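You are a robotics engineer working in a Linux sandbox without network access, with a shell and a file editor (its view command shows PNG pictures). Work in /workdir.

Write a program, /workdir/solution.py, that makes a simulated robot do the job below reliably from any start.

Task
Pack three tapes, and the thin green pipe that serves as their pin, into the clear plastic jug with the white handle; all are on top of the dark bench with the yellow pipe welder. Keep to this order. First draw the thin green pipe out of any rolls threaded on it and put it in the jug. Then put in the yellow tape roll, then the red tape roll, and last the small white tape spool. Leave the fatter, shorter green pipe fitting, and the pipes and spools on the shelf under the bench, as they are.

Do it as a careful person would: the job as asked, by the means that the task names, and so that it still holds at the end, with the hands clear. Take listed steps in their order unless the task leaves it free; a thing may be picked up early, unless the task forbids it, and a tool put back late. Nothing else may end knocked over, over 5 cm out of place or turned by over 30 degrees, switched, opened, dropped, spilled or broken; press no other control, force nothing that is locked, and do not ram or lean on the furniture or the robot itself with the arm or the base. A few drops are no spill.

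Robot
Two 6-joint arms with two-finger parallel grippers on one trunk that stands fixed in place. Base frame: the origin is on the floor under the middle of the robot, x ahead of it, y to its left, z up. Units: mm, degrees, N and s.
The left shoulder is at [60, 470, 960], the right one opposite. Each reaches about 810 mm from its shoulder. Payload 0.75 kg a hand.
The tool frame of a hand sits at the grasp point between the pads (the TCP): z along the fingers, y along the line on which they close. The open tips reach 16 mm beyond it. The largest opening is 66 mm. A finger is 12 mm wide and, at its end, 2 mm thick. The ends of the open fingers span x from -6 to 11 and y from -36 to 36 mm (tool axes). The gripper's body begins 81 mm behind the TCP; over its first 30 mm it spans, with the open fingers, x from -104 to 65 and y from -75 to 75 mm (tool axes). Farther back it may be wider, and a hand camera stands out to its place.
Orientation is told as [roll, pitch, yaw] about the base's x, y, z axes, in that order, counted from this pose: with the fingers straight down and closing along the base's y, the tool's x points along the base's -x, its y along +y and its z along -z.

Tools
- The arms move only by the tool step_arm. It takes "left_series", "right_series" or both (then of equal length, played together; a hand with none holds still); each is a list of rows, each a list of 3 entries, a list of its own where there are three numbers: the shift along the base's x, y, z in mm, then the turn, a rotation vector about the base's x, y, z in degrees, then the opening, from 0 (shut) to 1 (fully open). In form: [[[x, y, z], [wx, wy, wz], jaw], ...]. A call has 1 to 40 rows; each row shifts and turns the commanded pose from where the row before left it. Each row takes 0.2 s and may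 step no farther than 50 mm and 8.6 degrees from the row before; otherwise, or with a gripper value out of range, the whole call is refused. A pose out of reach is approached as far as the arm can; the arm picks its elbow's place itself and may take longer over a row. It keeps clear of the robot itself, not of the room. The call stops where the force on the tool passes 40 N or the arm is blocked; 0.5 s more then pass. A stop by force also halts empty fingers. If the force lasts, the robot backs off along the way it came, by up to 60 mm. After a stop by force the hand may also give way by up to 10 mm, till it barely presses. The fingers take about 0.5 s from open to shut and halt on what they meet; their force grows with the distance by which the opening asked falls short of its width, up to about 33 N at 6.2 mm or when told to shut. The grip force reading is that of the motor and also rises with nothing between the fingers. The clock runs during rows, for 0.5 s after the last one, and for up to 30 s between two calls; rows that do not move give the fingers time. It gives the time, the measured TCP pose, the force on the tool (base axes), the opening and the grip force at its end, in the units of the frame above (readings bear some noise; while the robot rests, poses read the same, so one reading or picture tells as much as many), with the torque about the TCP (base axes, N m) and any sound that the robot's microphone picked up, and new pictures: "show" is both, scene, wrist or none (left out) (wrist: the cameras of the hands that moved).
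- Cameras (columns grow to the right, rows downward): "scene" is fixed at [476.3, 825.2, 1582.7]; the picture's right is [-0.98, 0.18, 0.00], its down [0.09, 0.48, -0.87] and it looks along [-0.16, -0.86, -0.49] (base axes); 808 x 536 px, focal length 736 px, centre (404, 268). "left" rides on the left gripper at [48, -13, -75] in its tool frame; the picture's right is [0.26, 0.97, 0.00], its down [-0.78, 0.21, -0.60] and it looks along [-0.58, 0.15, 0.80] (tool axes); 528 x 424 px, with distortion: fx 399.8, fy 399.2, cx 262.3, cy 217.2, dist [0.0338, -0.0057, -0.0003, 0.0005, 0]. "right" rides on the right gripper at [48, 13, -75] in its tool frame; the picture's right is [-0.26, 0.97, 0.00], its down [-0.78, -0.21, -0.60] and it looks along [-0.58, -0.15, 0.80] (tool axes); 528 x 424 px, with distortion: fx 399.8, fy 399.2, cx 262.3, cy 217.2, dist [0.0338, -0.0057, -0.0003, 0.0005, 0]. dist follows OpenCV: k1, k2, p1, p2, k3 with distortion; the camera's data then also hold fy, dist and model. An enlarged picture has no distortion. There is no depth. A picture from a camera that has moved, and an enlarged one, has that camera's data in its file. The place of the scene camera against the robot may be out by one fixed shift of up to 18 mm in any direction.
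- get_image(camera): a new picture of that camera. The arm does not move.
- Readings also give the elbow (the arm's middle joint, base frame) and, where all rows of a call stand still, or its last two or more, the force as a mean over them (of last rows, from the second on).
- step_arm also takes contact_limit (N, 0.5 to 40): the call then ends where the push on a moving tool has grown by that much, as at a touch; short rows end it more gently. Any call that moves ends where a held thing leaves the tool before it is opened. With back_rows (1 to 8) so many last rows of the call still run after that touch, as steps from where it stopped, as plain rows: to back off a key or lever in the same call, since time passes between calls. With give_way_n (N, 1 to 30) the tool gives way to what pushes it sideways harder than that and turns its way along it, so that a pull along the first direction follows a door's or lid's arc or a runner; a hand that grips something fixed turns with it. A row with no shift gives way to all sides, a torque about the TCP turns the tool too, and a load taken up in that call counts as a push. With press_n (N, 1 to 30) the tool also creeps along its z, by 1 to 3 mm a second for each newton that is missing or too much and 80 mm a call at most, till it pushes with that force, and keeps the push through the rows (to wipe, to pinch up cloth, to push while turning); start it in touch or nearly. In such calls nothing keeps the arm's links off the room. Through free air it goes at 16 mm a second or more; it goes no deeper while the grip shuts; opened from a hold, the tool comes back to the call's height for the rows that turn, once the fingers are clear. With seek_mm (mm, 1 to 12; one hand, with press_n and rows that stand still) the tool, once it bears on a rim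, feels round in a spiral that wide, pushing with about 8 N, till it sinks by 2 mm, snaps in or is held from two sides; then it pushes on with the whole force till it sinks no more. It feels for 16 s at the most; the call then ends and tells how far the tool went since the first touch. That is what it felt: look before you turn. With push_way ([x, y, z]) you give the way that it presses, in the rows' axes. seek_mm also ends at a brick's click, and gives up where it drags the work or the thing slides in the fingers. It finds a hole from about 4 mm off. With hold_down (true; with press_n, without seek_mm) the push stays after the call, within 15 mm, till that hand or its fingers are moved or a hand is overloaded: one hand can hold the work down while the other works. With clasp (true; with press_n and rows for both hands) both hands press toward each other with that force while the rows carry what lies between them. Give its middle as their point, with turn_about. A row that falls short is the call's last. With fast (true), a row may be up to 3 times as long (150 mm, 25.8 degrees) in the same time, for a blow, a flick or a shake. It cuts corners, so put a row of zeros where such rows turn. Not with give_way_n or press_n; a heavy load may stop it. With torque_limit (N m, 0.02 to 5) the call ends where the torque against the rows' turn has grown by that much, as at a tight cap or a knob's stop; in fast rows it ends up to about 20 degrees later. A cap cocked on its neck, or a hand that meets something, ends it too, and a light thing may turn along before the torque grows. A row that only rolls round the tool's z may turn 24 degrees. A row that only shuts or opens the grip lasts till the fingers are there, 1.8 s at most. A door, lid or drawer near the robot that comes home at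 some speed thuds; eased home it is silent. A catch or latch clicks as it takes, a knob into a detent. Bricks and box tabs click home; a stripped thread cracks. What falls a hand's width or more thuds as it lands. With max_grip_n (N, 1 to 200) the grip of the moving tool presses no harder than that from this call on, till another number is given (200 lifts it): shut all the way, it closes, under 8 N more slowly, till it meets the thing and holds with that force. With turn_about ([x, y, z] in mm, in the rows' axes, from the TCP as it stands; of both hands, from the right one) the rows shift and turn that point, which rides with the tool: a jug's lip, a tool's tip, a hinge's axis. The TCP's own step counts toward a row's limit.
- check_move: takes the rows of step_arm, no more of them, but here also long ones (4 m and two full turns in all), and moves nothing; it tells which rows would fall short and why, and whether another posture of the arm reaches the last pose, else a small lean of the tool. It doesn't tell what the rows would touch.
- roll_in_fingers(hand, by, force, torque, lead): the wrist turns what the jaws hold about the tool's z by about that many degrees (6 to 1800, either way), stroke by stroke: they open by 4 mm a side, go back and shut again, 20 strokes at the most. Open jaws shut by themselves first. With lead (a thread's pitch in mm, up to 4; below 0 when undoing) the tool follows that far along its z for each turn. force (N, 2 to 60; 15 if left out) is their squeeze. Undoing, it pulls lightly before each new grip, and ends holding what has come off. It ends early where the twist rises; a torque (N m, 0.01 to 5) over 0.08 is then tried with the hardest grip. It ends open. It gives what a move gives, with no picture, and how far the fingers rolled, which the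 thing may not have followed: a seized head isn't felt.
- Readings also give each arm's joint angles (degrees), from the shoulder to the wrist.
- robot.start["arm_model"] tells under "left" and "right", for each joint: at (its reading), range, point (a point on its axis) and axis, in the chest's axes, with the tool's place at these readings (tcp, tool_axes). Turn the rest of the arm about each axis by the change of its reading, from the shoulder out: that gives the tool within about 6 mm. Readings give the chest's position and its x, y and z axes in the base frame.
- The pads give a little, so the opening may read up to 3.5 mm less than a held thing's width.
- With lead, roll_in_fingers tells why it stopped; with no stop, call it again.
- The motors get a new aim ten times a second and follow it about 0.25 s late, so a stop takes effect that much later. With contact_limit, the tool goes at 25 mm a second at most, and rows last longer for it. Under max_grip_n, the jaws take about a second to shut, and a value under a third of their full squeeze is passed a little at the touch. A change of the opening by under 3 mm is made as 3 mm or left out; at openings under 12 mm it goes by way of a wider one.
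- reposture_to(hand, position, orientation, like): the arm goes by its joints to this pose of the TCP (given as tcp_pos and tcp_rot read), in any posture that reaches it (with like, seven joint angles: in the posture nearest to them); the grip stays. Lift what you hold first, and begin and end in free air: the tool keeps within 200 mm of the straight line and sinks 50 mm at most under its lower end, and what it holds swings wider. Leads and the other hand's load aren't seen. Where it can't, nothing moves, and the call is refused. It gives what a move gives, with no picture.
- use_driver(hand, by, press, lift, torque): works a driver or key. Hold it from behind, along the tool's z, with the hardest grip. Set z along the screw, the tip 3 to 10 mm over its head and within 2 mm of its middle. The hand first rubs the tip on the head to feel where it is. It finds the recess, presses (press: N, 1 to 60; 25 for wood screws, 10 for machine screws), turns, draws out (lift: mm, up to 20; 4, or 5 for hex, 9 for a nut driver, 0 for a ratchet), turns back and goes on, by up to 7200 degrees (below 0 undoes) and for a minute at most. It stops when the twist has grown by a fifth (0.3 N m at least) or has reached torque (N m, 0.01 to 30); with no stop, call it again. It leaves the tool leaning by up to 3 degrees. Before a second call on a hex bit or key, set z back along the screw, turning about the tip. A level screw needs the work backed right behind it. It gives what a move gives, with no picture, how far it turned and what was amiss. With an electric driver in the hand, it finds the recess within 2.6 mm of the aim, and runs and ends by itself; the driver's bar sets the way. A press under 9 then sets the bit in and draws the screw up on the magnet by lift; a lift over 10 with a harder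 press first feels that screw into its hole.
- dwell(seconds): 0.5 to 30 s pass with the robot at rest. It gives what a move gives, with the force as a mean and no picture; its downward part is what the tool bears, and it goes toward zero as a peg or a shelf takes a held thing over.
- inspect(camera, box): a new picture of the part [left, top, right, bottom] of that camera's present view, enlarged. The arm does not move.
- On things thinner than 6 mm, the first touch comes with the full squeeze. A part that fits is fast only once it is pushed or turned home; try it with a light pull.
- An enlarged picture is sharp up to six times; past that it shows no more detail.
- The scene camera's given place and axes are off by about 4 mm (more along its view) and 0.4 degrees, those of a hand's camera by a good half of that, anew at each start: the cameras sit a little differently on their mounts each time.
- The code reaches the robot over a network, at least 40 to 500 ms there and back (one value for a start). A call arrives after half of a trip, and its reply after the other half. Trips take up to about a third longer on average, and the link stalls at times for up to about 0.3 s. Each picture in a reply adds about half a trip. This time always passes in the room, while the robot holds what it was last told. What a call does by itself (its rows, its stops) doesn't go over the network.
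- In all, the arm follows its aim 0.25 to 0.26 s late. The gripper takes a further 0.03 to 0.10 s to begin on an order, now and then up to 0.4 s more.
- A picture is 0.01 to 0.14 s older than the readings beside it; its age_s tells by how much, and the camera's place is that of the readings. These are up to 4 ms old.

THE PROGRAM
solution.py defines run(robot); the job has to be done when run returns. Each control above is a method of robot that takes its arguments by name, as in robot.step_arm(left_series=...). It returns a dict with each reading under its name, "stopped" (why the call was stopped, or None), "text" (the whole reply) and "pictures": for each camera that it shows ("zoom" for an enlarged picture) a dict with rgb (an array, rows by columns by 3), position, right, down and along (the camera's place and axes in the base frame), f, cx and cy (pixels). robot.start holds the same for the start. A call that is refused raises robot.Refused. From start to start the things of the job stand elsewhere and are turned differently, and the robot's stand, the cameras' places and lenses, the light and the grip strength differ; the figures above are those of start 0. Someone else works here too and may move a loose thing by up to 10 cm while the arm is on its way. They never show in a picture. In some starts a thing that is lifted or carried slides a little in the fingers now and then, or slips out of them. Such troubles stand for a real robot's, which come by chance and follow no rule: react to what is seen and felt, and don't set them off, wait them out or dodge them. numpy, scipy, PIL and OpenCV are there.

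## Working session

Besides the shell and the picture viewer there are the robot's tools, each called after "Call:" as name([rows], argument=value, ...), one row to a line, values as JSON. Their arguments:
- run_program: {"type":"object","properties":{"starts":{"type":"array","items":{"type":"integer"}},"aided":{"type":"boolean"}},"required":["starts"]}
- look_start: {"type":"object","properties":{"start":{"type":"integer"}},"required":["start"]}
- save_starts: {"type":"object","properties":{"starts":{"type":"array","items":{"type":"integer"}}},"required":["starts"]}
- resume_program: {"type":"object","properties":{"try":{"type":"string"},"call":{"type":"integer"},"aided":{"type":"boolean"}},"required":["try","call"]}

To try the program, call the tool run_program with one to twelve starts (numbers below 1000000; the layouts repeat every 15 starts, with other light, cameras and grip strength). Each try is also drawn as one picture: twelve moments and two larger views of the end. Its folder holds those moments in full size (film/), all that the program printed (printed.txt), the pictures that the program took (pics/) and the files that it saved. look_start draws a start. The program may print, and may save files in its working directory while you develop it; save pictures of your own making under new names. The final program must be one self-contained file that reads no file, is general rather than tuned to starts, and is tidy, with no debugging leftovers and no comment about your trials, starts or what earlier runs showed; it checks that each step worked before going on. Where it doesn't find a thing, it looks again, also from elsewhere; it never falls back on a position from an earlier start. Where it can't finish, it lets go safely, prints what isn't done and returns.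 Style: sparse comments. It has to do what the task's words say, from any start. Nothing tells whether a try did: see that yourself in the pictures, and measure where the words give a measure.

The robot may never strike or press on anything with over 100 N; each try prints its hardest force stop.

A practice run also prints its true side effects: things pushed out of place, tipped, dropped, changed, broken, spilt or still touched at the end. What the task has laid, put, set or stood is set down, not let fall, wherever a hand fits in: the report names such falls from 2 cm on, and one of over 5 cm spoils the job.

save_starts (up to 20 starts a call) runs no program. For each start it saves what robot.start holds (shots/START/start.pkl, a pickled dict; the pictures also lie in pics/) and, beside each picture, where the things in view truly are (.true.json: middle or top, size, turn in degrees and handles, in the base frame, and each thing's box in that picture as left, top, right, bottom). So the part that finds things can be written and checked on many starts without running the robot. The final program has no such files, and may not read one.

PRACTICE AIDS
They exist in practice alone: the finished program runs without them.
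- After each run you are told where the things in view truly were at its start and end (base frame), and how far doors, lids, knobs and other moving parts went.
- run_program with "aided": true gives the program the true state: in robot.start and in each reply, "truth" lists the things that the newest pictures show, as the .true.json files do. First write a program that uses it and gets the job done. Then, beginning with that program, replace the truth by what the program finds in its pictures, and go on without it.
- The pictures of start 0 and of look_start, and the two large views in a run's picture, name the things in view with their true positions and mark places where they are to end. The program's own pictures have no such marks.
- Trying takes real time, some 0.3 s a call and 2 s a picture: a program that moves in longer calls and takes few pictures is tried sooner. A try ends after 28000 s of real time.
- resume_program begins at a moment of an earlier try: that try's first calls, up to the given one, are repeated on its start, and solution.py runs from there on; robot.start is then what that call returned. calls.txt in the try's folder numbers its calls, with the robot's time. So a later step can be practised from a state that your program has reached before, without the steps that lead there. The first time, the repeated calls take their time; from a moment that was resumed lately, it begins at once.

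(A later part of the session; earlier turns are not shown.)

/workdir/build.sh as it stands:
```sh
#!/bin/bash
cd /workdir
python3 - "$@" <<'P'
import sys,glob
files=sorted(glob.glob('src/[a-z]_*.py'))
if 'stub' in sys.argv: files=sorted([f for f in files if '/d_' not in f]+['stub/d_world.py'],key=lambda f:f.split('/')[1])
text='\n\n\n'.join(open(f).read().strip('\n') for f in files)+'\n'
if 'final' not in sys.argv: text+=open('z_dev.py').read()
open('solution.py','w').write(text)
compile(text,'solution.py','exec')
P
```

View /workdir/runs/031_start518/film.png

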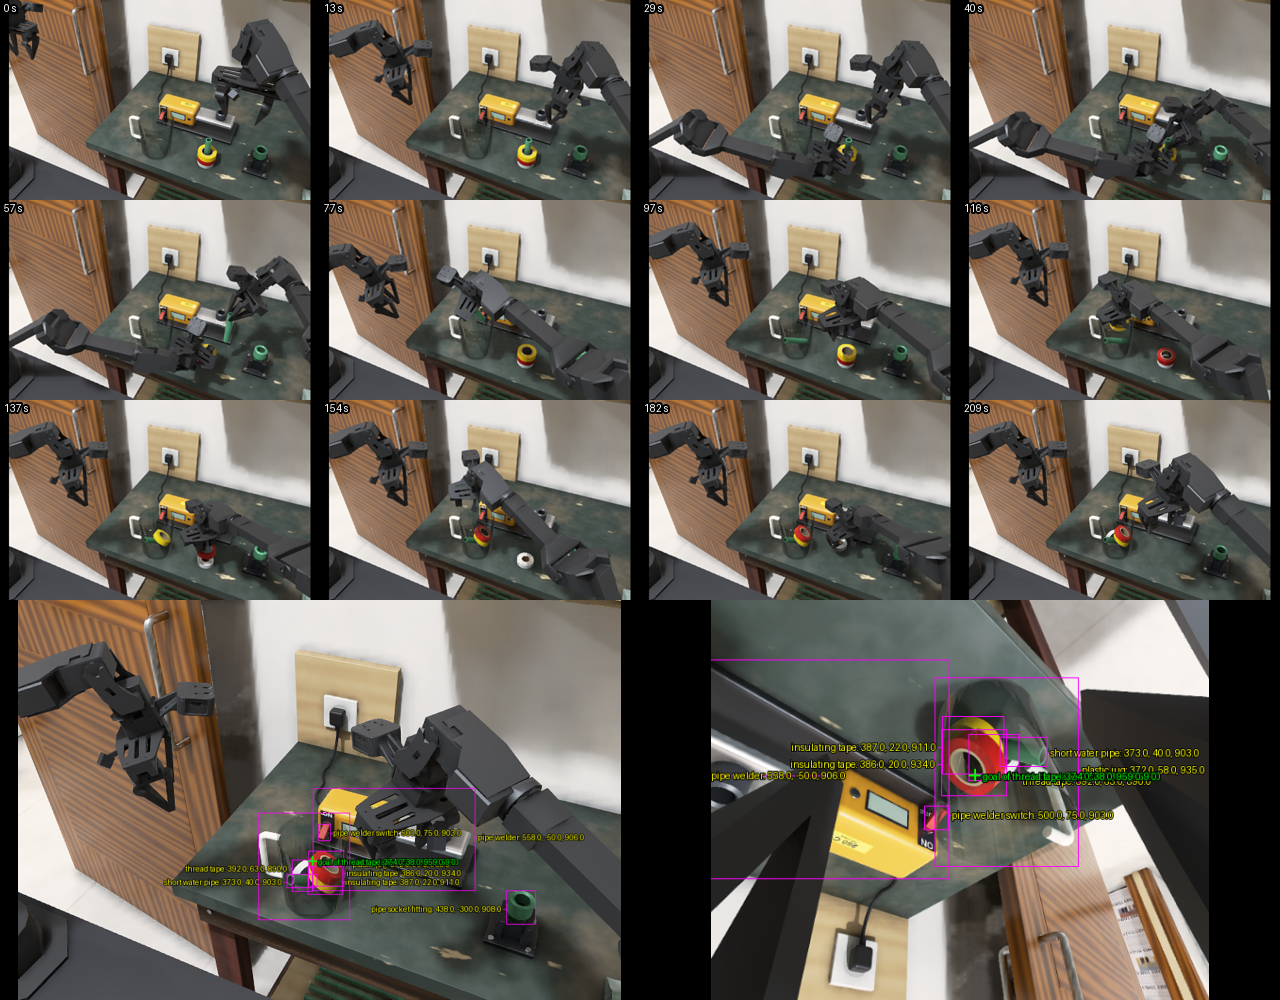

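```bash
cd /workdir && cp -r src old/src_031 && ./build.sh final && wc -l solution.py && grep -n "print(\|open(\|pickle\|truth\|#" solution.py; sed -n 1,450p solution.py
```

```text
1661 solution.py
241:# A finger's cross-sections in tool axes: z, least x, greatest x, inner and outer face beyond half the opening.
245:# The right hand's rail, cameras, motor and wrist as boxes in tool axes.
814:    # The lead in degrees that a command needs before each joint moves, and its stiffness in N mm a degree.
1359:        # Fingers that end too deep would pinch the roll below as well.
1540:        # A roll can stay wedged between fingers that lean far over.
1656:            print(f"Not packed: {', '.join(ORDER[len(self.world.packed):])} ({reason}).")
"""Packs the pipe and the three tapes into the jug.

Things are found by fitting their outlines to the hand cameras' pictures.
Units are mm, degrees and N, in the base frame.
"""
import contextlib
import itertools

import cv2
import numpy as np
from scipy.spatial.transform import Rotation

ORDER = ("pipe", "yellow", "red", "white")
TOUCHABLE = ("bench",) + ORDER
OPEN = 66
UP = np.array([0.0, 0.0, 1.0])
FINGERS_DOWN = np.diag([-1.0, 1.0, -1.0])


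class Setback(Exception):
    """A step did not work; the job looks again and retries."""


class Stop(Setback):
    """The robot has ended a move early."""


class Unfinished(Exception):
    """The job cannot go on."""


def unit(v):
    v = np.asarray(v, float)
    return v / np.maximum(np.linalg.norm(v, axis=-1, keepdims=True), 1e-9)


def dot(a, b):
    return (a * b).sum(-1)


def rotation(vector):
    return Rotation.from_rotvec(vector, degrees=True).as_matrix()


def turn_of(R):
    return Rotation.from_matrix(R).as_rotvec(degrees=True)


def level(degrees):
    a = np.radians(degrees)
    return np.stack([np.cos(a), np.sin(a), np.zeros_like(a)], -1)


def heading_of(v):
    return np.degrees(np.arctan2(v[..., 1], v[..., 0]))


def frame_along(z):
    z = unit(z)
    x = unit(np.cross(np.where(abs(z[..., 1:2]) < 0.9, [0, 1, 0], [1, 0, 0]), z))
    return np.stack([x, np.cross(z, x), z], -1)


def ramp(x, zero, one):
    return np.clip((x - zero) / (one - zero), 0, 1)


def grid(*axes):
    return [a.ravel() for a in np.meshgrid(*axes, indexing="ij")]


def length(v):
    return np.linalg.norm(v, axis=-1)


def angle_between(a, b):
    return np.degrees(np.arccos(np.clip(dot(unit(a), unit(b)), -1, 1)))


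def within_span(p):
    x, y = p[..., 0], abs(p[..., 1])
    return (np.hypot(x - 60, y - 470) < 730) & (x > 220) & (x < 640) & (y < 520)


def over(x, start, scale):
    """A cost that sets in where x passes start, in the direction of scale."""
    return np.maximum((x - start) / scale, 0) ** 2


def euler(*angles):
    return Rotation.from_euler("ZYZ", np.stack(np.broadcast_arrays(*angles), -1), degrees=True).as_matrix()


def hand_axes(heading, tilt, spin=0):
    """Tool axes with the fingers leaning from straight down toward a heading."""
    return euler(heading, -np.asarray(tilt), spin) @ FINGERS_DOWN


def placed(points, p, R):
    return p[..., None, :] + points @ np.swapaxes(R, -1, -2)


def shifted(p, R, error):
    return p + error[:3], rotation(error[3:]) @ R


def held(p, R, pose):
    return R.T @ (pose[0] - p), R.T @ pose[1]


def carried(p, R, hold):
    return p + R @ hold[0], R @ hold[1]


def cylinder_distance(q, radius, hole, height):
    r = np.hypot(q[..., 0], q[..., 1])
    a, b = np.maximum(r - radius, hole - r), abs(q[..., 2]) - height / 2
    return np.hypot(np.maximum(a, 0), np.maximum(b, 0)) + np.minimum(np.maximum(a, b), 0)


def box_points(box, step):
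    q = np.stack(grid(*(np.linspace(lo, hi, int((hi - lo) / step) + 2) for lo, hi in box.T)), -1)
    return q[((q == box[0]) | (q == box[1])).any(1)]


def circle(radius, z, step):
    n = max(8, int(2 * np.pi * radius / step))
    out = level(np.arange(n) * 360 / n)
    return radius * out + z * UP, np.cross(UP, out), out, 2 * np.pi * radius / n


def side_lines(eye, low, high, height, step):
    n = max(2, int(height / step))
    t = np.tile((np.arange(n) + 0.5) / n, 2)
    radius = low + (high - low) * (eye[:, 2] / height + 0.5)
    cosine = radius / np.maximum(np.hypot(eye[:, 0], eye[:, 1]), 1e-6)
    half = np.degrees(np.arccos(np.clip(cosine, -1, 1)))
    out = level(heading_of(eye)[:, None] + half[:, None] * np.repeat([-1, 1], n))
    q = (low + (high - low) * t)[:, None] * out + (t[:, None] - 0.5) * height * UP
    return q, unit((high - low) * out + height * UP), out, height / n * (cosine < 1)[:, None]


def join(eye, parts, clear_parts):
    """Outline points, their outward normals across the view, their lengths, and which are of clear plastic."""
    points, normals, lengths, clear = [], [], [], []
    for k, (q, along, out, ds) in enumerate(parts):
        across = np.cross(along, unit(eye[:, None] - q))
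        points.append(np.broadcast_to(q, across.shape))
        normals.append(unit(across) * np.sign(dot(across, out))[..., None])
        lengths.append(ds * length(across))
        clear.append(np.full(across.shape[1], k < clear_parts))
    return np.hstack(points), np.hstack(normals), np.hstack(lengths), np.hstack(clear)


class Ring:
    """A roll, spool or pipe: a hollow cylinder about its own z."""

    def __init__(self, colour, radius, hole, height, core, floors):
        self.colour, self.radius, self.hole, self.height = colour, radius, hole, height
        self.core, self.floors, self.mark, self.mark_size = core, floors, np.zeros(3), radius
        levels = np.linspace(-0.5, 0.5, int(height / 20) + 2) * height
        self.points = np.vstack([circle(radius, z, 12)[0] for z in levels])

    def distance(self, q):
        return cylinder_distance(q, self.radius, self.hole, self.height)

    def rest_height(self, R):
        return self.height / 2 * abs(R[..., 2, 2]) + self.radius * length(R[..., 2, :2])

    def stances(self):
        """Ways to stand, the likeliest first: axes, and the heights over the bench of what it may stand on."""
        slim = self.height > 2 * self.radius
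        return [(np.eye(3)[None], self.floors), (euler(np.arange(0, 180, 10), 90, 0), [0, 18] if slim else [0]),
                (euler(*grid(np.arange(0, 360, 20), [30, 50, 72] if slim else [18, 36, 65]), 0), [0])]

    def outline(self, eye, step):
        parts = [side_lines(eye, self.radius, self.radius, self.height, step)]
        for end in (-1, 1):
            q, along, out, ds = circle(self.radius, end * self.height / 2, step)
            cap = end * eye[:, None, 2] > self.height / 2
            wall = dot(out, eye[:, None] - q) > 0
            parts.append((q, along, out + end * UP, ds * (cap != wall)))
        if self.core:
            q, along, out, ds = circle(self.core, 0, step)
            face = np.sign(eye[:, None, 2:]) * self.height / 2 * UP
            facing = (abs(eye[:, 2:]) - self.height / 2) / length(eye)[:, None]
            parts.append((q + face, along, -out, ds * ramp(facing, 0.1, 0.3)))
        return join(eye, parts, 0)


class Jug:
    """A clear, slightly conical beaker with a white handle toward its own x."""

    colour, radius, foot, height, wall, floor, tube = "white", 58.4, 51.0, 150.0, 2.0, 4.0, 6.0
    handle = np.array([[58, 0, 53.8], [83, 0, 53.8], [90, 0, 51], [93, 0, 43], [93, 0, -25],
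                       [90, 0, -33], [83, 0, -36.2], [55, 0, -36.2]], float)
    points = np.vstack([circle(radius, height / 2, 20)[0], circle(foot, -height / 2, 20)[0], handle])
    mark, mark_size, floors = handle[3:5].mean(0), tube, [0]

    def stances(self):
        return [(euler(np.arange(0, 360, 12), 0, 0), self.floors)]

    def rest_height(self, R):
        return self.height / 2 * R[..., 2, 2]

    def distance(self, q):
        lo, hi = self.handle.min(0) - self.tube, self.handle.max(0) + self.tube
        grip = length(q - np.clip(q, [0, lo[1], -self.height / 2], hi))
        return np.minimum(cylinder_distance(q, self.radius, -self.radius, self.height), grip)

    def lowest(self, off_axis, margin):
        """How far over its foot a point can be let down, this far from the axis."""
        wall = (off_axis + margin + self.wall - self.foot) / (self.radius - self.foot) * self.height
        return np.clip(wall, self.floor, self.height + margin)

    def outline(self, eye, step):
        foot, rim = self.foot - self.wall / 2, self.radius - self.wall / 2
        body = [side_lines(eye, foot, rim, self.height, step), circle(rim, self.height / 2, step)]
        q, along, out, ds = circle(foot, -self.height / 2, step)
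        body.append((q, along, out, ds * (dot(out, eye[:, None] - q) > 0)))
        lengths = np.r_[0, np.cumsum(length(np.diff(self.handle, axis=0)))]
        s = np.arange(step / 4, lengths[-1], step / 2)
        line = np.stack([np.interp(s, lengths, c) for c in self.handle.T], -1)
        along = unit(np.gradient(line, axis=0))
        out = unit(np.cross(along, eye[:, None] - line))
        return join(eye, body + [(line + k * self.tube * out, along, k * out, step / 2) for k in (-1, 1)], len(body))


class Fitting(Ring):
    def stances(self):
        return super().stances()[:1]


SHAPES = {"jug": Jug(),
          "yellow": Ring("yellow", 31, 16, 19, 20.3, [0, 17.7, 36]),
          "pipe": Ring("green", 9.9, 6.5, 110, None, [0]),
          "red": Ring("red", 31, 16, 19, 20.3, [0, 17.2, 36]),
          "white": Ring("white", 28, 10, 16.5, 12.5, [0, 19, 38]),
          "fitting": Fitting("green", 20, 12, 24, None, [0, 20, 40, 60, 80])}

# A finger's cross-sections in tool axes: z, least x, greatest x, inner and outer face beyond half the opening.
FINGER = np.array([[16, -2, 9, 0, 2], [0, -6.5, 12, 0.5, 9], [-20, -14, 17, 2.5, 17],
                   [-45, -25, 27, 5, 26], [-55, -26, 28, 6, 27], [-73, -19, 19, 6, 27]], float)
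FINGER_BOXES = [np.array([[a[1], a[3], a[0] - 12], [a[2], a[4], a[0] + 10]]) for a in FINGER[1:5]]
# The right hand's rail, cameras, motor and wrist as boxes in tool axes.
HAND = np.array([[[-22, -75, -96], [22, 75, -73]], [[20, -1, -100], [66, 27, -70]], [[-115, -22, -134], [-20, 22, -92]],
                 [[-38, -38, -135], [32, 38, -96]], [[-32, -34, -225], [32, 34, -135]]], float)


def finger_points(opening, sign, heights, across=2):
    z, u, v = grid(heights, np.linspace(0, 1, across), [0, 1])
    x0, x1, inner, outer = (np.interp(-z, -FINGER[:, 0], c) for c in FINGER.T[1:])
    return np.stack([x0 + u * (x1 - x0), sign * (opening / 2 + inner + v * (outer - inner)), z], -1)


class View:
    def __init__(self, picture):
        rgb = picture["rgb"].astype(np.float32)
        self.f, self.centre = picture["f"], np.array([picture["cx"], picture["cy"]], float)
        if picture.get("dist") is not None:
            K = np.array([[self.f, 0, picture["cx"]], [0, picture["fy"], picture["cy"]], [0, 0, 1]])
            square, size = K.copy(), rgb.shape[1::-1]
            square[1, 1] = self.f
            maps = cv2.initUndistortRectifyMap(K, np.array(picture["dist"]), None, square, size, cv2.CV_32FC1)
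            rgb = cv2.remap(rgb, *maps, cv2.INTER_LINEAR, borderMode=cv2.BORDER_REPLICATE)
        self.eye = np.array(picture["position"], float)
        self.axes = Rotation.from_matrix(np.transpose([picture[k] for k in ("right", "down", "along")])).as_matrix()
        self.told = self.eye, self.axes
        self.rgb = cv2.GaussianBlur(rgb, (0, 0), 0.8)
        hue, sat, val = cv2.split(cv2.cvtColor(self.rgb / 255, cv2.COLOR_RGB2HSV))
        vivid = ramp(val, 0.05, 0.12)
        self.colour = {
            "yellow": ramp(hue, 31, 41) * ramp(hue, 85, 70) * ramp(sat, 0.33, 0.52) * vivid,
            "red": ramp(abs((hue + 178) % 360 - 180), 18, 10) * ramp(sat, 0.42, 0.62) * vivid,
            "green": ramp(hue, 85, 108) * ramp(hue, 180, 163) * ramp(sat, 0.19, 0.35) * vivid,
            "white": np.log(self.rgb.min(2) + 12) / 0.5}
        self.pale = ramp(sat, 0.42, 0.3)
        self.light = np.log(self.rgb.mean(2) + 25)
        self.open = np.zeros(hue.shape, np.float32)
        self.open[2:-2, 2:-2] = 1

    def correct(self, pivot, shift, turn):
        self.eye, self.axes = pivot + shift + turn @ (self.told[0] - pivot), turn @ self.told[1]

    def project(self, points):
        q = (points - self.eye) @ self.axes
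        return self.centre + self.f * q[..., :2] / np.maximum(q[..., 2:], 1)

    def pixel(self, point):
        return np.maximum((point - self.eye) @ self.axes[:, 2], 20) / self.f

    def overlooks(self, points):
        """Whether points are seen against the bench rather than against the room."""
        return unit(self.eye - points)[..., 2] > 0.3

    def cover(self, points):
        """Masks a finger. Its place in the picture is known only roughly, so its darkness marks the edge."""
        points = points[(points - self.eye) @ self.axes[:, 2] > 8]
        hull, square = np.zeros_like(self.open), np.ones((29, 29))
        cv2.fillConvexPoly(hull, cv2.convexHull(np.clip(self.project(points), -9000, 9000).astype(np.int32)), 1)
        dark = self.light < np.median(self.light[hull > 0]) + 0.45
        finger = np.maximum(cv2.erode(hull, square), cv2.dilate(hull, square) * dark)
        self.open *= 1 - cv2.dilate(finger, square[:5, :5])

    def sample(self, image, points):
        uv = self.project(points).astype(np.float32)
        flat = np.resize(uv, (-(-uv.size // 2048), 1024, 2))
        values = cv2.remap(image, flat, None, cv2.INTER_LINEAR)
        return values.reshape(-1, *image.shape[2:])[:uv.size // 2].reshape(uv.shape[:-1] + image.shape[2:])

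    def colour_step(self, colour, inner, outer):
        step = self.sample(self.colour[colour], inner) - self.sample(self.colour[colour], outer)
        return np.clip(step, 0, 1) * (self.sample(self.pale, inner) if colour == "white" else 1)

    def outline(self, shape, p, R, step):
        q, n, span, clear = shape.outline(np.einsum("nji,nj->ni", R, self.eye - p), step)
        back = R.transpose(0, 2, 1)
        return p[:, None] + q @ back, n @ back, span, clear

    def exposed(self, shape, p, R, others, step):
        q, n, span, clear = self.outline(shape, p[None], R[None], step)
        keep = span[0] > 0
        q, n, span, clear = q[0, keep], n[0, keep], span[0, keep], clear[keep]
        bare = np.ones(len(q), bool)
        steps = np.geomspace(3, max(length(self.eye - p) - 40, 10), 36)
        sight = q[:, None] + unit(self.eye - q)[:, None] * steps[:, None]
        for distance in others:
            bare &= distance(sight).min(1) > -0.7
        return q, n, span, clear, bare

    def in_view(self, shape, p, R, others, spread):
        """The least share of the coloured outline that shows, over shifts across the line of sight."""
        shares = []
        for shift in frame_along(p - self.eye).T[[0, 1, 0, 1]] * spread * np.c_[[1, 1, -1, -1]]:
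            q, _, span, clear, bare = self.exposed(shape, p + shift, R, others, 6)
            shares.append((span * bare * self.sample(self.open, q))[~clear].sum() / (span[~clear].sum() + 1e-6))
        return min(shares)

    def score(self, colour, q, n, span, gap):
        seen = span * self.sample(self.open, q + gap * n) * self.sample(self.open, q - gap * n)
        hits = seen * self.colour_step(colour, q - gap * n, q + gap * n)
        return hits.sum(-1) / (0.6 * seen.sum(-1) + 0.4 * span.sum(-1) + 1e-6)

    def scores(self, shape, p, R, gap):
        scores = []
        for k in range(0, len(p), 2000):
            q, n, span, clear = self.outline(shape, p[k:k + 2000], R[k:k + 2000], 12)
            scores.append(self.score(shape.colour, q[:, ~clear], n[:, ~clear], span[:, ~clear], gap))
        return np.concatenate(scores)

    def blobs(self, shape, points):
        image, values = self.colour[shape.colour], np.zeros(len(points))
        sizes = np.exp2(np.log2(shape.mark_size / self.pixel(points)).round())
        for size in np.unique(sizes[sizes < 200]):
            shrink = max(1.0, size / 4)
            small = cv2.resize(image, None, fx=1 / shrink, fy=1 / shrink, interpolation=cv2.INTER_AREA)
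            near, wide = (cv2.GaussianBlur(small, (0, 0), k * size / shrink) for k in (0.7, 2.2))
            values[sizes == size] = self.sample(cv2.resize(near - wide, image.shape[::-1]), points[sizes == size])
        return values

    def guesses(self, shape, axes, floors, places, count):
        marks = np.vstack([places + (floor + shape.rest_height(axes).mean() + shape.mark[2]) * UP for floor in floors])
        strength = self.blobs(shape, marks)
        best = np.argsort(-strength)[:min(18000 // len(axes), 5000, (strength > 0.015).sum())]
        if len(best):
            mark, R = grid(best, np.arange(len(axes)))
            rise = shape.rest_height(axes) - shape.rest_height(axes).mean()
            p, R = marks[mark] + rise[R, None] * UP - axes[R] @ shape.mark, axes[R]
            score = self.scores(shape, p, R, max(3.0, 1.5 * self.pixel(marks[best[0]])))
            for _ in range(count):
                k = score.argmax()
                if score[k] > 0.12:
                    yield p[k], R[k]
                score[length(p - p[k]) < 15] = 0

    def nearby(self, shape, p, R, others, spread):
        q, n, span, clear, bare = self.exposed(shape, p, R, others, 6)
        keep, stride = bare & ~clear, max(1.5, spread / 5)
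        if not keep.any():
            return p
        steps = np.arange(-np.ceil(3 * spread / stride), np.ceil(3 * spread / stride) + 1) * stride
        shifts = np.stack(grid(steps, steps, [0]), -1) @ frame_along(p - self.eye).T
        gap = max(stride, 1.5 * self.pixel(p))
        score = self.score(shape.colour, q[keep] + shifts[:, None], n[keep], span[keep], gap)
        return p + shifts[(score - 0.012 * (length(shifts) / spread) ** 2).argmax()]

    def edges(self, shape, p, R, reach, others):
        pixel = self.pixel(p)
        q, n, span, clear, bare = self.exposed(shape, p, R, others, max(2.5, 2 * pixel))
        stride = max(0.35 * pixel, reach / 40)
        t = np.arange(-np.ceil(reach / stride), np.ceil(reach / stride) + 1) * stride
        at = q[:, None] + t[:, None] * n[:, None]
        near, far = max(0.8 * pixel, stride) * n[:, None], max(2 * pixel, 0.9) * n[:, None]
        slope = np.linalg.norm(self.sample(self.rgb, at + near) - self.sample(self.rgb, at - near), axis=-1)
        strength = self.colour_step(shape.colour, at - far, at + far) * ramp(slope, 2, 10)
        if clear.any():
            faint = abs(self.sample(self.light, at + near) - self.sample(self.light, at - near))
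            slope[clear] = faint[clear]
            strength[clear] = 0.6 * ramp(faint[clear], 0.008, 0.05)
        peak = np.zeros(slope.shape, bool)
        peak[:, 1:-1] = (slope[:, 1:-1] > slope[:, :-2]) & (slope[:, 1:-1] >= slope[:, 2:])
        free = self.sample(self.open, at + far) * self.sample(self.open, at - far)
        return q, n, t, strength * peak * free, span * bare * free[:, len(t) // 2], span, clear

    def fit(self, shape, p, R, others=(), sway=4.0, reach=6.0):
        """Refines a pose on the picture's edges; sway is the doubt about its tilt in degrees."""
        start, R0, pixel = p, R, self.pixel(p)
        doubt = np.diag(1 / np.square([40, 40, 40, sway, sway, 30]))
        for width in np.geomspace(max(reach, 4 * pixel), max(1.5, 2.5 * pixel), 4):
            pose = p, R
            q, n, t, strength, seen, span, clear = self.edges(shape, p, R, width, others)
            J = np.hstack([n, np.radians(np.cross(q - p, n))])
            own = np.kron(np.eye(2), R)
            prior, pull = own @ doubt @ own.T, np.r_[start - p, turn_of(R0 @ R.T)]
            change = np.zeros(6)
            for sigma in np.geomspace(width / 1.5, width / 4, 6):
                like = strength ** 2 * np.exp(-0.5 * ((t - (J @ change)[:, None]) / sigma) ** 2)
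                mass = like.sum(1)
                weight = seen / 10 * mass / (mass + 0.15) / (0.25 + 0.25 * pixel ** 2)
                information = J.T @ (weight[:, None] * J)
                offsets = like @ t / (mass + 1e-9)
                change = np.linalg.solve(information + prior, J.T @ (weight * offsets) + prior @ pull)
            p, R = p + change[:3], rotation(change[3:]) @ R
        miss, close = abs(t - (J @ change)[:, None]), max(0.8, 1.2 * pixel)
        hit = (strength * (miss < close)).max(1, initial=0)
        if clear.any():
            _, _, t, strength, *_ = self.edges(shape, *pose, 8 * close, others)
            hit -= clear * 0.7 * (strength * (abs(t) > 2 * close)).sum(1) / 6
        match = [(hit * seen)[part].sum() / (seen[part].sum() + 1e-6) for part in (~clear, clear)]
        shown = [seen[part].sum() / (span[part].sum() + 1e-6) for part in (~clear, clear)]
        noise = np.diag(np.repeat([0.4 + pixel ** 2, 0.5], 3))
        noise[:3, :3] += np.outer(p - self.eye, p - self.eye) / 80 ** 2
        information = np.linalg.solve(np.eye(6) + information @ noise, information)
        return Sighting(p, R, information, match, shown, seen[~clear].sum() / pixel)


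class Sighting:
    """A fitted pose. Match and shown are shares of the coloured outline, and of the clear one."""

    def __init__(self, p, R, information, match, shown, pixels):
        self.p, self.R, self.information = p, R, information
        self.enough = shown[0] > 0.3 or pixels > 170
        self.shown = np.mean(shown) if shown[1] > 0 else shown[0]
        self.match = match[0]
        if shown[1] > 0:
            self.match = (shown[0] * match[0] + shown[1] * min(2 * match[1], 0.75)) / (shown[0] + shown[1])
        self.evidence = (self.match - 0.3) * self.shown


class Belief:
```

```bash
cd /workdir && cat src/d_world.py
```

```text
class Belief:
    """A Kalman filter over the things' poses, the bench's height and the arms' errors. An arm's error is made of
    the offsets of its joints, a part that drifts with its posture, and the error of its camera's mount."""

    DRIFT = np.repeat([2.5, 0.6], 3)
    ARM = np.r_[1.1, 0.3, 0.3, 2.8, 1.2, 1.9, DRIFT, np.repeat([1.8, 0.3], 3)]

    def __init__(self):
        doubts = {"left": self.ARM, "right": self.ARM, "bench": [30], **{name: np.zeros(6) for name in SHAPES}}
        parts = np.split(np.eye(sum(map(len, doubts.values()))), np.cumsum([len(d) for d in doubts.values()]))
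        self.part = dict(zip(doubts, parts))
        self.spread = np.diag(np.concatenate(list(doubts.values())) ** 2.0)
        self.state, self.pose = 860 * self.part["bench"][0], {}

    def blur(self, part, keep, doubt):
        fade = 1 - (1 - keep) * part.sum(0)
        self.state = fade * self.state
        self.spread = np.outer(fade, fade) * self.spread + part.T @ np.diag(np.square(doubt)) @ part

    def doubt(self, H):
        return np.sqrt(np.diag(H @ self.spread @ H.T))

    def weight(self, H, information):
        return np.linalg.solve(information @ H @ self.spread @ H.T + np.eye(len(H)), information)

    def surprise(self, H, information, residual):
        return residual @ self.weight(H, information) @ residual

    def update(self, H, information, residual):
        gain = self.spread @ H.T @ self.weight(H, information)
        change = gain @ residual
        self.state, self.spread = self.state + change, self.spread - gain @ H @ self.spread
        self.spread = (self.spread + self.spread.T) / 2
        for name, (p, R) in self.pose.items():
            shift, turn = np.split(self.part[name] @ change, 2)
            self.pose[name] = p + shift, rotation(turn) @ R


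class World:
    """What the robot knows of the bench, and the looking that keeps it up to date."""

    def __init__(self, robot):
        self.robot, self.reply, self.belief = robot, robot.start, Belief()
        self.pose, self.lost, self.resting, self.packed = self.belief.pose, set(SHAPES), set(), []
        self.arms = {side: Arm(self, side) for side in ("left", "right")}
        self.back, self.first_eye, self.home = 0, {}, {}

    @property
    def bench(self):
        return self.belief.part["bench"][0] @ self.belief.state

    def other(self, arm):
        return self.arms["left" if arm.side == "right" else "right"]

    def loose(self):
        taken = set(self.packed).union(*(arm.load for arm in self.arms.values()))
        return [name for name in SHAPES if name not in taken]

    def call(self, tool, **options):
        before = {arm: arm.read("joint angles") for arm in self.arms.values()}
        try:
            reply = getattr(self.robot, tool)(**options)
        except self.robot.Refused as refusal:
            raise Setback(str(refusal)) from refusal
        self.reply = {**self.reply, **reply}
        for arm, angles in before.items():
            keep = np.exp(-length(arm.read("joint angles") - angles) / 250)
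            self.belief.blur(self.belief.part[arm.side][6:12], keep, np.sqrt(1 - keep ** 2) * Belief.DRIFT)
        self.calibrate()
        return reply

    def calibrate(self):
        for arm in self.arms.values():
            arm.offsets, arm.drift, _ = np.split(self.belief.part[arm.side] @ self.belief.state, 3)
            arm.error = self.errors(arm, 0) @ self.belief.state

    def errors(self, arm, mount):
        """How the hand's error, or with mount that of its camera, follows from the filter's state."""
        camera = mount * np.kron(np.eye(2), arm.reading()[1])
        return np.hstack([arm.jacobian(), np.eye(6), camera]) @ self.belief.part[arm.side]

    def place(self, name, pose, mm, degrees):
        self.pose[name] = pose
        self.belief.blur(self.belief.part[name], 0, np.repeat([mm, degrees], 3))
        self.resting.discard(name)

    def touch(self, names, mm, degrees):
        for name in names:
            self.belief.blur(self.belief.part[name], 1, np.repeat([mm, degrees], 3))
            self.resting.discard(name)

    def drop(self, arm):
        poses = {name: carried(*arm.pose(), hold) for name, hold in arm.load.items()}
        fall = min(p[2] - SHAPES[name].rest_height(R) for name, (p, R) in poses.items()) - self.bench
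        for name, (p, R) in poses.items():
            self.place(name, (p - fall * UP, R), 10, 8)
        self.lost.update(poses)
        arm.load = {}

    def distance_to(self, name):
        p, R = self.pose[name]
        return lambda q: SHAPES[name].distance((q - p) @ R)

    def obstacles(self, arm):
        """Behind the things the bench is taken to be full of tools. The fitting sits on a stand."""
        other = self.other(arm)
        yield "bench", lambda q: q[..., 2] - self.bench - (SHAPES["jug"].height if "jug" in self.lost else 0)
        yield "tools", lambda q: length(np.maximum(q[..., ::2] * [-1, 1] + [self.back, -self.bench - 100], 0))
        yield "arm", lambda q: other.whole_distance(q) - 8
        for name in self.loose():
            if name == "fitting" and name in self.pose:
                yield name, lambda q: cylinder_distance(q - self.pose["fitting"][0] + 88 * UP, 26, -26, 200)
            elif name in self.pose:
                yield name, self.distance_to(name)

    def middle(self):
        return np.r_[self.home["yellow"][:2] + [-15, 200] if "yellow" in self.home else [430, 0], self.bench + 60]

    def front(self):
        """How near to the robot the bench is known to reach."""
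        return min(self.home["yellow"][0], self.home["jug"][0] - 12)

    def spots(self, height):
        """Places along the bench, no nearer to its edge than the stack or the jug was found."""
        x, y = self.home["yellow"][:2]
        depths = np.arange(x, max(self.front(), x - 45) - 1, -15)
        return np.stack(grid(depths, y + np.arange(-60, 370, 20.0), [height]), -1)

    def view(self, arm):
        view = View(self.call("get_image", camera=arm.side)["pictures"][arm.side])
        self.aim(view, arm)
        for sign in (-1, 1):
            view.cover(placed(finger_points(arm.read("gripper_width"), sign, FINGER[:5, 0]), *arm.pose()))
        return view

    def aim(self, view, arm):
        self.calibrate()
        shift, turn = np.split(self.errors(arm, 1) @ self.belief.state, 2)
        view.correct(arm.reading()[0], shift, rotation(turn))

    def screens(self, arm, name):
        """What may hide parts of a thing from a hand's camera. Whatever a roll lies on hides the pipe as well."""
        for each in self.arms.values():
            self.pose.update({thing: carried(*each.pose(), hold) for thing, hold in each.load.items()})
        solid = [k for k in self.pose if k not in (name, "jug", *self.packed, *self.lost)]
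        screens = [self.distance_to(k) for k in solid] + [lambda q: self.other(arm).whole_distance(q) - 3]
        for p, R in (self.pose[k] for k in solid if k in ORDER[1:] and k in self.loose() and name == "pipe"):
            if abs(R[2, 2]) > 0.95:
                screens.append(lambda q, p=p: cylinder_distance(q - p + 30 * UP, 28, -28, 60))
        return screens

    def sensitivity(self, arm, name):
        lever = np.eye(6)
        lever[:3, 3:] = np.radians(np.cross(np.eye(3), self.pose[name][0] - arm.reading()[0])).T
        return self.belief.part[name] - lever @ self.errors(arm, 1)

    def evidence(self, arm, name, sighting):
        p, R = self.pose[name]
        return self.sensitivity(arm, name), sighting.information, np.r_[sighting.p - p, turn_of(sighting.R @ R.T)]

    def track(self, view, arm, name):
        """A sighting where the thing is thought to be, or None, and whether the picture shows that it is not there.
        A middling match shows neither."""
        shape, (p, R), screens = SHAPES[name], self.pose[name], self.screens(arm, name)
        doubt = self.belief.doubt(self.sensitivity(arm, name))
        spread, best = np.clip(doubt[:3].max(), 8 if name == "jug" else 4, 20), 0
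        for start in (view.nearby(shape, p, R, screens, spread), p):
            sighting = view.fit(shape, start, R, screens, np.clip(doubt[3:5].max(), 4, 12))
            best = max(best, sighting.match)
            if (sighting.match > (0.48 if shape.colour == "white" or name in self.lost else 0.4)
                    and self.belief.surprise(*self.evidence(arm, name, sighting)) < 25):
                return sighting if sighting.enough else None, False
        telling = not 0.33 < best < 0.55 and (name != "jug" or view.overlooks(p))
        return None, telling and view.in_view(shape, p, R, screens, 2 * spread) > 0.55

    def pin(self, view, screens):
        """The pipe, if it is seen to run through a roll."""
        for name, offset in (("yellow", 10), ("red", 28), ("white", 47)):
            if name in self.loose() and name not in self.lost:
                p, R = self.pose[name]
                for start in (p + offset * R[:, 2], p - offset * R[:, 2]):
                    sighting = view.fit(SHAPES["pipe"], start, R, screens, 3, 9)
                    floor = sighting.p[2] - SHAPES["pipe"].rest_height(sighting.R) - min(self.bench, p[2] - 45)
                    off_axis = length(np.cross(sighting.p - p, R[:, 2]))
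                    if sighting.match > 0.48 and sighting.enough and off_axis < 14 and floor > -12:
                        return sighting

    def search(self, view, name, near, radius, screens=()):
        shape, found, inside = SHAPES[name], [], radius < SHAPES["jug"].radius
        places = np.stack(grid(*[np.arange(-radius, radius, 4.0)] * 2, [0]), -1)
        places = places[length(places) < radius] + np.r_[near[:2], self.bench]
        framed = (abs(view.project(places) - view.centre) < view.centre + 40 / view.pixel(places)[:, None]).all(1)
        places = places[framed & view.overlooks(places + (name == "jug") * shape.height / 2 * UP) & within_span(places)]
        leeway = 10 + 2 * self.belief.doubt(self.belief.part["bench"])[0]
        for order, (axes, floors) in enumerate(shape.stances() if len(places) else ()):
            floors = [0, 20, 40, 60] if inside else floors
            for p, R in view.guesses(shape, axes, floors, places, 8 if name == "jug" else 3):
                sighting = view.fit(shape, p, R, screens, 10 if order else 3, 9)
                floor, slack = sighting.p[2] - shape.rest_height(sighting.R) - self.bench, leeway + 15 * view.pixel(p)
                standing = -slack < floor < max(floors) + 20 * (order > 0) + slack
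                close = length((sighting.p - near)[:2]) < radius + 30
                if standing and close and self.convincing(view, name, sighting, order, inside):
                    found.append((sighting.evidence - 0.06 * order - 0.08 * length((p - near)[:2]) / radius, sighting))
            if any(each.evidence > 0.3 for _, each in found):
                break
        best = max(found, key=lambda pair: pair[0])[1] if found else None
        return self.swivelled(view, best, screens) if best and name == "jug" else best

    def swivelled(self, view, sighting, screens):
        """The handle alone hardly tells how the jug is turned, so other turns about it are tried."""
        jug = SHAPES["jug"]
        turned = rotation(np.array([-21, -14, -7, 7, 14, 21])[:, None] * UP) @ sighting.R
        fits = [view.fit(jug, sighting.p + (sighting.R - R) @ jug.mark, R, screens, 3) for R in turned]
        return max([sighting, *fits], key=lambda each: each.evidence)

    def convincing(self, view, name, sighting, order, inside):
        """Many bright strips look like the spool's side, and the two green things look like each other."""
        if not within_span(sighting.p):
            return False
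        end_on = abs(unit(view.eye - sighting.p) @ sighting.R[:, 2])
        if name == "white" and end_on < 0.4 or name == "pipe" and end_on > 0.88:
            return False
        twin = {"pipe": "fitting", "fitting": "pipe"}.get(name)
        ray = view.eye + np.linspace(0.6, 1.4, 41)[:, None] * (sighting.p - view.eye)
        if twin in self.pose and twin not in self.lost and self.distance_to(twin)(ray).min() < 10:
            return False
        if name == "jug":
            return sighting.match > 0.48 and sighting.shown > 0.45 and angle_between(sighting.R[:, 2], UP) < 9
        least_shown = 0.6 if order or name == "fitting" else 0.28
        return sighting.match > (0.4 if inside else 0.54) and sighting.shown > least_shown

    def rest(self, name):
        """A thing that seems to stand flat on the bench, or on rolls, is taken to do so exactly."""
        (p, R), part = self.pose[name], self.belief.part[name]
        axis = R[:, 2] * np.sign(R[2, 2])
        H, information = np.vstack([part[2] - self.belief.part["bench"], part[3:5]]), np.diag([0.7, 3, 3])
        residuals = [np.r_[self.bench + floor + SHAPES[name].height / 2 - p[2], np.degrees(np.cross(axis, UP))[:2]]
                     for floor in SHAPES[name].floors]
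        likely = [r for r in residuals if self.belief.surprise(H, information, r) < 14]
        if len(likely) == 1 and axis[2] > 0.97 and name != "fitting":
            self.belief.update(H, information, likely[0])
            self.resting.add(name)

    def beneath(self, name):
        p = self.pose[name][0]
        return [k for k in ORDER[1:] if k in self.loose() and k in self.pose and length((self.pose[k][0] - p)[:2]) < 25
                and self.pose[k][0][2] < p[2] - 8]

    def threaded(self):
        """The rolls that the pipe runs through, from the top one down."""
        if "pipe" not in self.pose or "pipe" in self.packed:
            return []
        axis = placed(np.arange(-55, 56, 5)[:, None] * UP, *self.pose["pipe"])
        poses = {name: self.pose[name] for name in ORDER[1:] if name in self.pose}
        names = [name for name, (p, R) in poses.items() if cylinder_distance((axis - p) @ R, 27, -27, 12).min() < 0]
        return sorted(names, key=lambda name: -poses[name][0][2])

    def top_roll(self):
        rolls = self.threaded()
        if not rolls:
            raise Setback("the pipe is not seen in any roll")
        return rolls[0]

    def lose(self, name):
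        """What lay under a thing or ran through it is in doubt with it."""
        self.lost.update([name, *self.beneath(name) * (name in ORDER[1:]), *["pipe"] * (name in self.threaded()[:1])])

    def suppose_beneath(self, name):
        """A roll that lies high is taken to hide those that come later and have not been seen."""
        p, R = self.pose[name]
        for later in ORDER[ORDER.index(name) + 1:]:
            p = p - 18 * UP
            if p[2] > self.bench and later in self.lost and abs(R[2, 2]) > 0.95:
                self.place(later, (p, np.eye(3)), 5, 3)

    def sight(self, view, arm, name, near):
        """Follows a known thing in a picture. Seeks it where it ought to show and does not, or where it is wanted.
        A doubtful find counts only once it has been followed from another viewpoint."""
        if name in self.pose:
            sighting, gone = self.track(view, arm, name)
            if sighting:
                return sighting
            if gone and name not in self.lost and name != "fitting":
                self.lose(name)
                near = near or (self.pose[name][0], 135)
        screens = self.screens(arm, name)
        pinned = name == "pipe" and name in self.lost and self.pin(view, screens)
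        sighting = pinned or near and self.search(view, name, *near, screens)
        if not sighting or name not in self.lost and sighting.evidence < 0.22:
            return None
        if name not in self.lost:
            self.lose(name)
        if name == "jug":
            doubtful = sighting.evidence < 0.36 and length(sighting.p - self.home.get(name, 0)) > 30
        else:
            doubtful = name in self.home and not pinned
        self.first_eye[name] = view.eye if doubtful else np.zeros(3)
        self.place(name, (sighting.p, sighting.R), 40, 15)
        return sighting

    def accept(self, name):
        self.lost.discard(name)
        self.first_eye.pop(name, None)
        self.back = max(self.back, self.pose[name][0][0] + {"jug": 65, "fitting": 0}.get(name, 100))
        if name not in self.resting:
            self.rest(name)
        if name in ORDER[1:]:
            self.suppose_beneath(name)
        if name not in self.home or length(self.home[name] - self.pose[name][0]) < 15:
            self.home[name] = self.pose[name][0]

    def look(self, arm, **wanted):
        """The things seen in a new picture. Wanted ones come with a point and a radius to search."""
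        view, seen = self.view(arm), []
        for name in sorted(self.loose(), key=lambda name: name in self.lost):
            sighting = self.sight(view, arm, name, wanted.get(name))
            if sighting:
                self.belief.update(*self.evidence(arm, name, sighting))
                if length(view.eye - self.first_eye.get(name, 0)) > 60:
                    self.accept(name)
                else:
                    self.lost.add(name)
                self.aim(view, arm)
                seen.append(name)
        for name in arm.load:
            sighting = self.track_held(view, arm, name)
            if sighting.match > 0.5 and sighting.shown > 0.25:
                arm.load[name] = held(*arm.pose(), (sighting.p, sighting.R))
                seen.append(name)
        return seen

    def check(self, arm):
        """Looks, with the other hand if that is aloft, whether something has been moved."""
        before, other = {name: self.pose[name][0] for name in self.loose() if name not in self.lost}, self.other(arm)
        wanted = {"jug": (before["jug"], 135)} if "jug" in before else {}
        seen = self.look(other if other.aloft() else arm, **wanted)
        for name, p in before.items():
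            if name == "jug" and name in self.lost or name in seen and length(self.pose[name][0] - p) > 16:
                raise Setback(f"the {name} one has been moved")

    def track_held(self, view, arm, name):
        shape, screens = SHAPES[name], self.screens(arm, name)
        p, R = self.pose[name]
        return view.fit(shape, view.nearby(shape, p, R, screens, 4), R, screens, 10)

    def in_jug(self, name):
        p, R = self.pose["jug"]
        offset = (self.pose[name][0] - p) @ R
        return length(offset[:2]) < SHAPES["jug"].radius - 8 and offset[2] < SHAPES["jug"].height / 2 - 20

    def hint(self, name):
        view = View(self.call("get_image", camera="scene")["pictures"]["scene"])
        sighting = self.search(view, name, self.middle(), 420)
        return sighting.p if sighting else None
```

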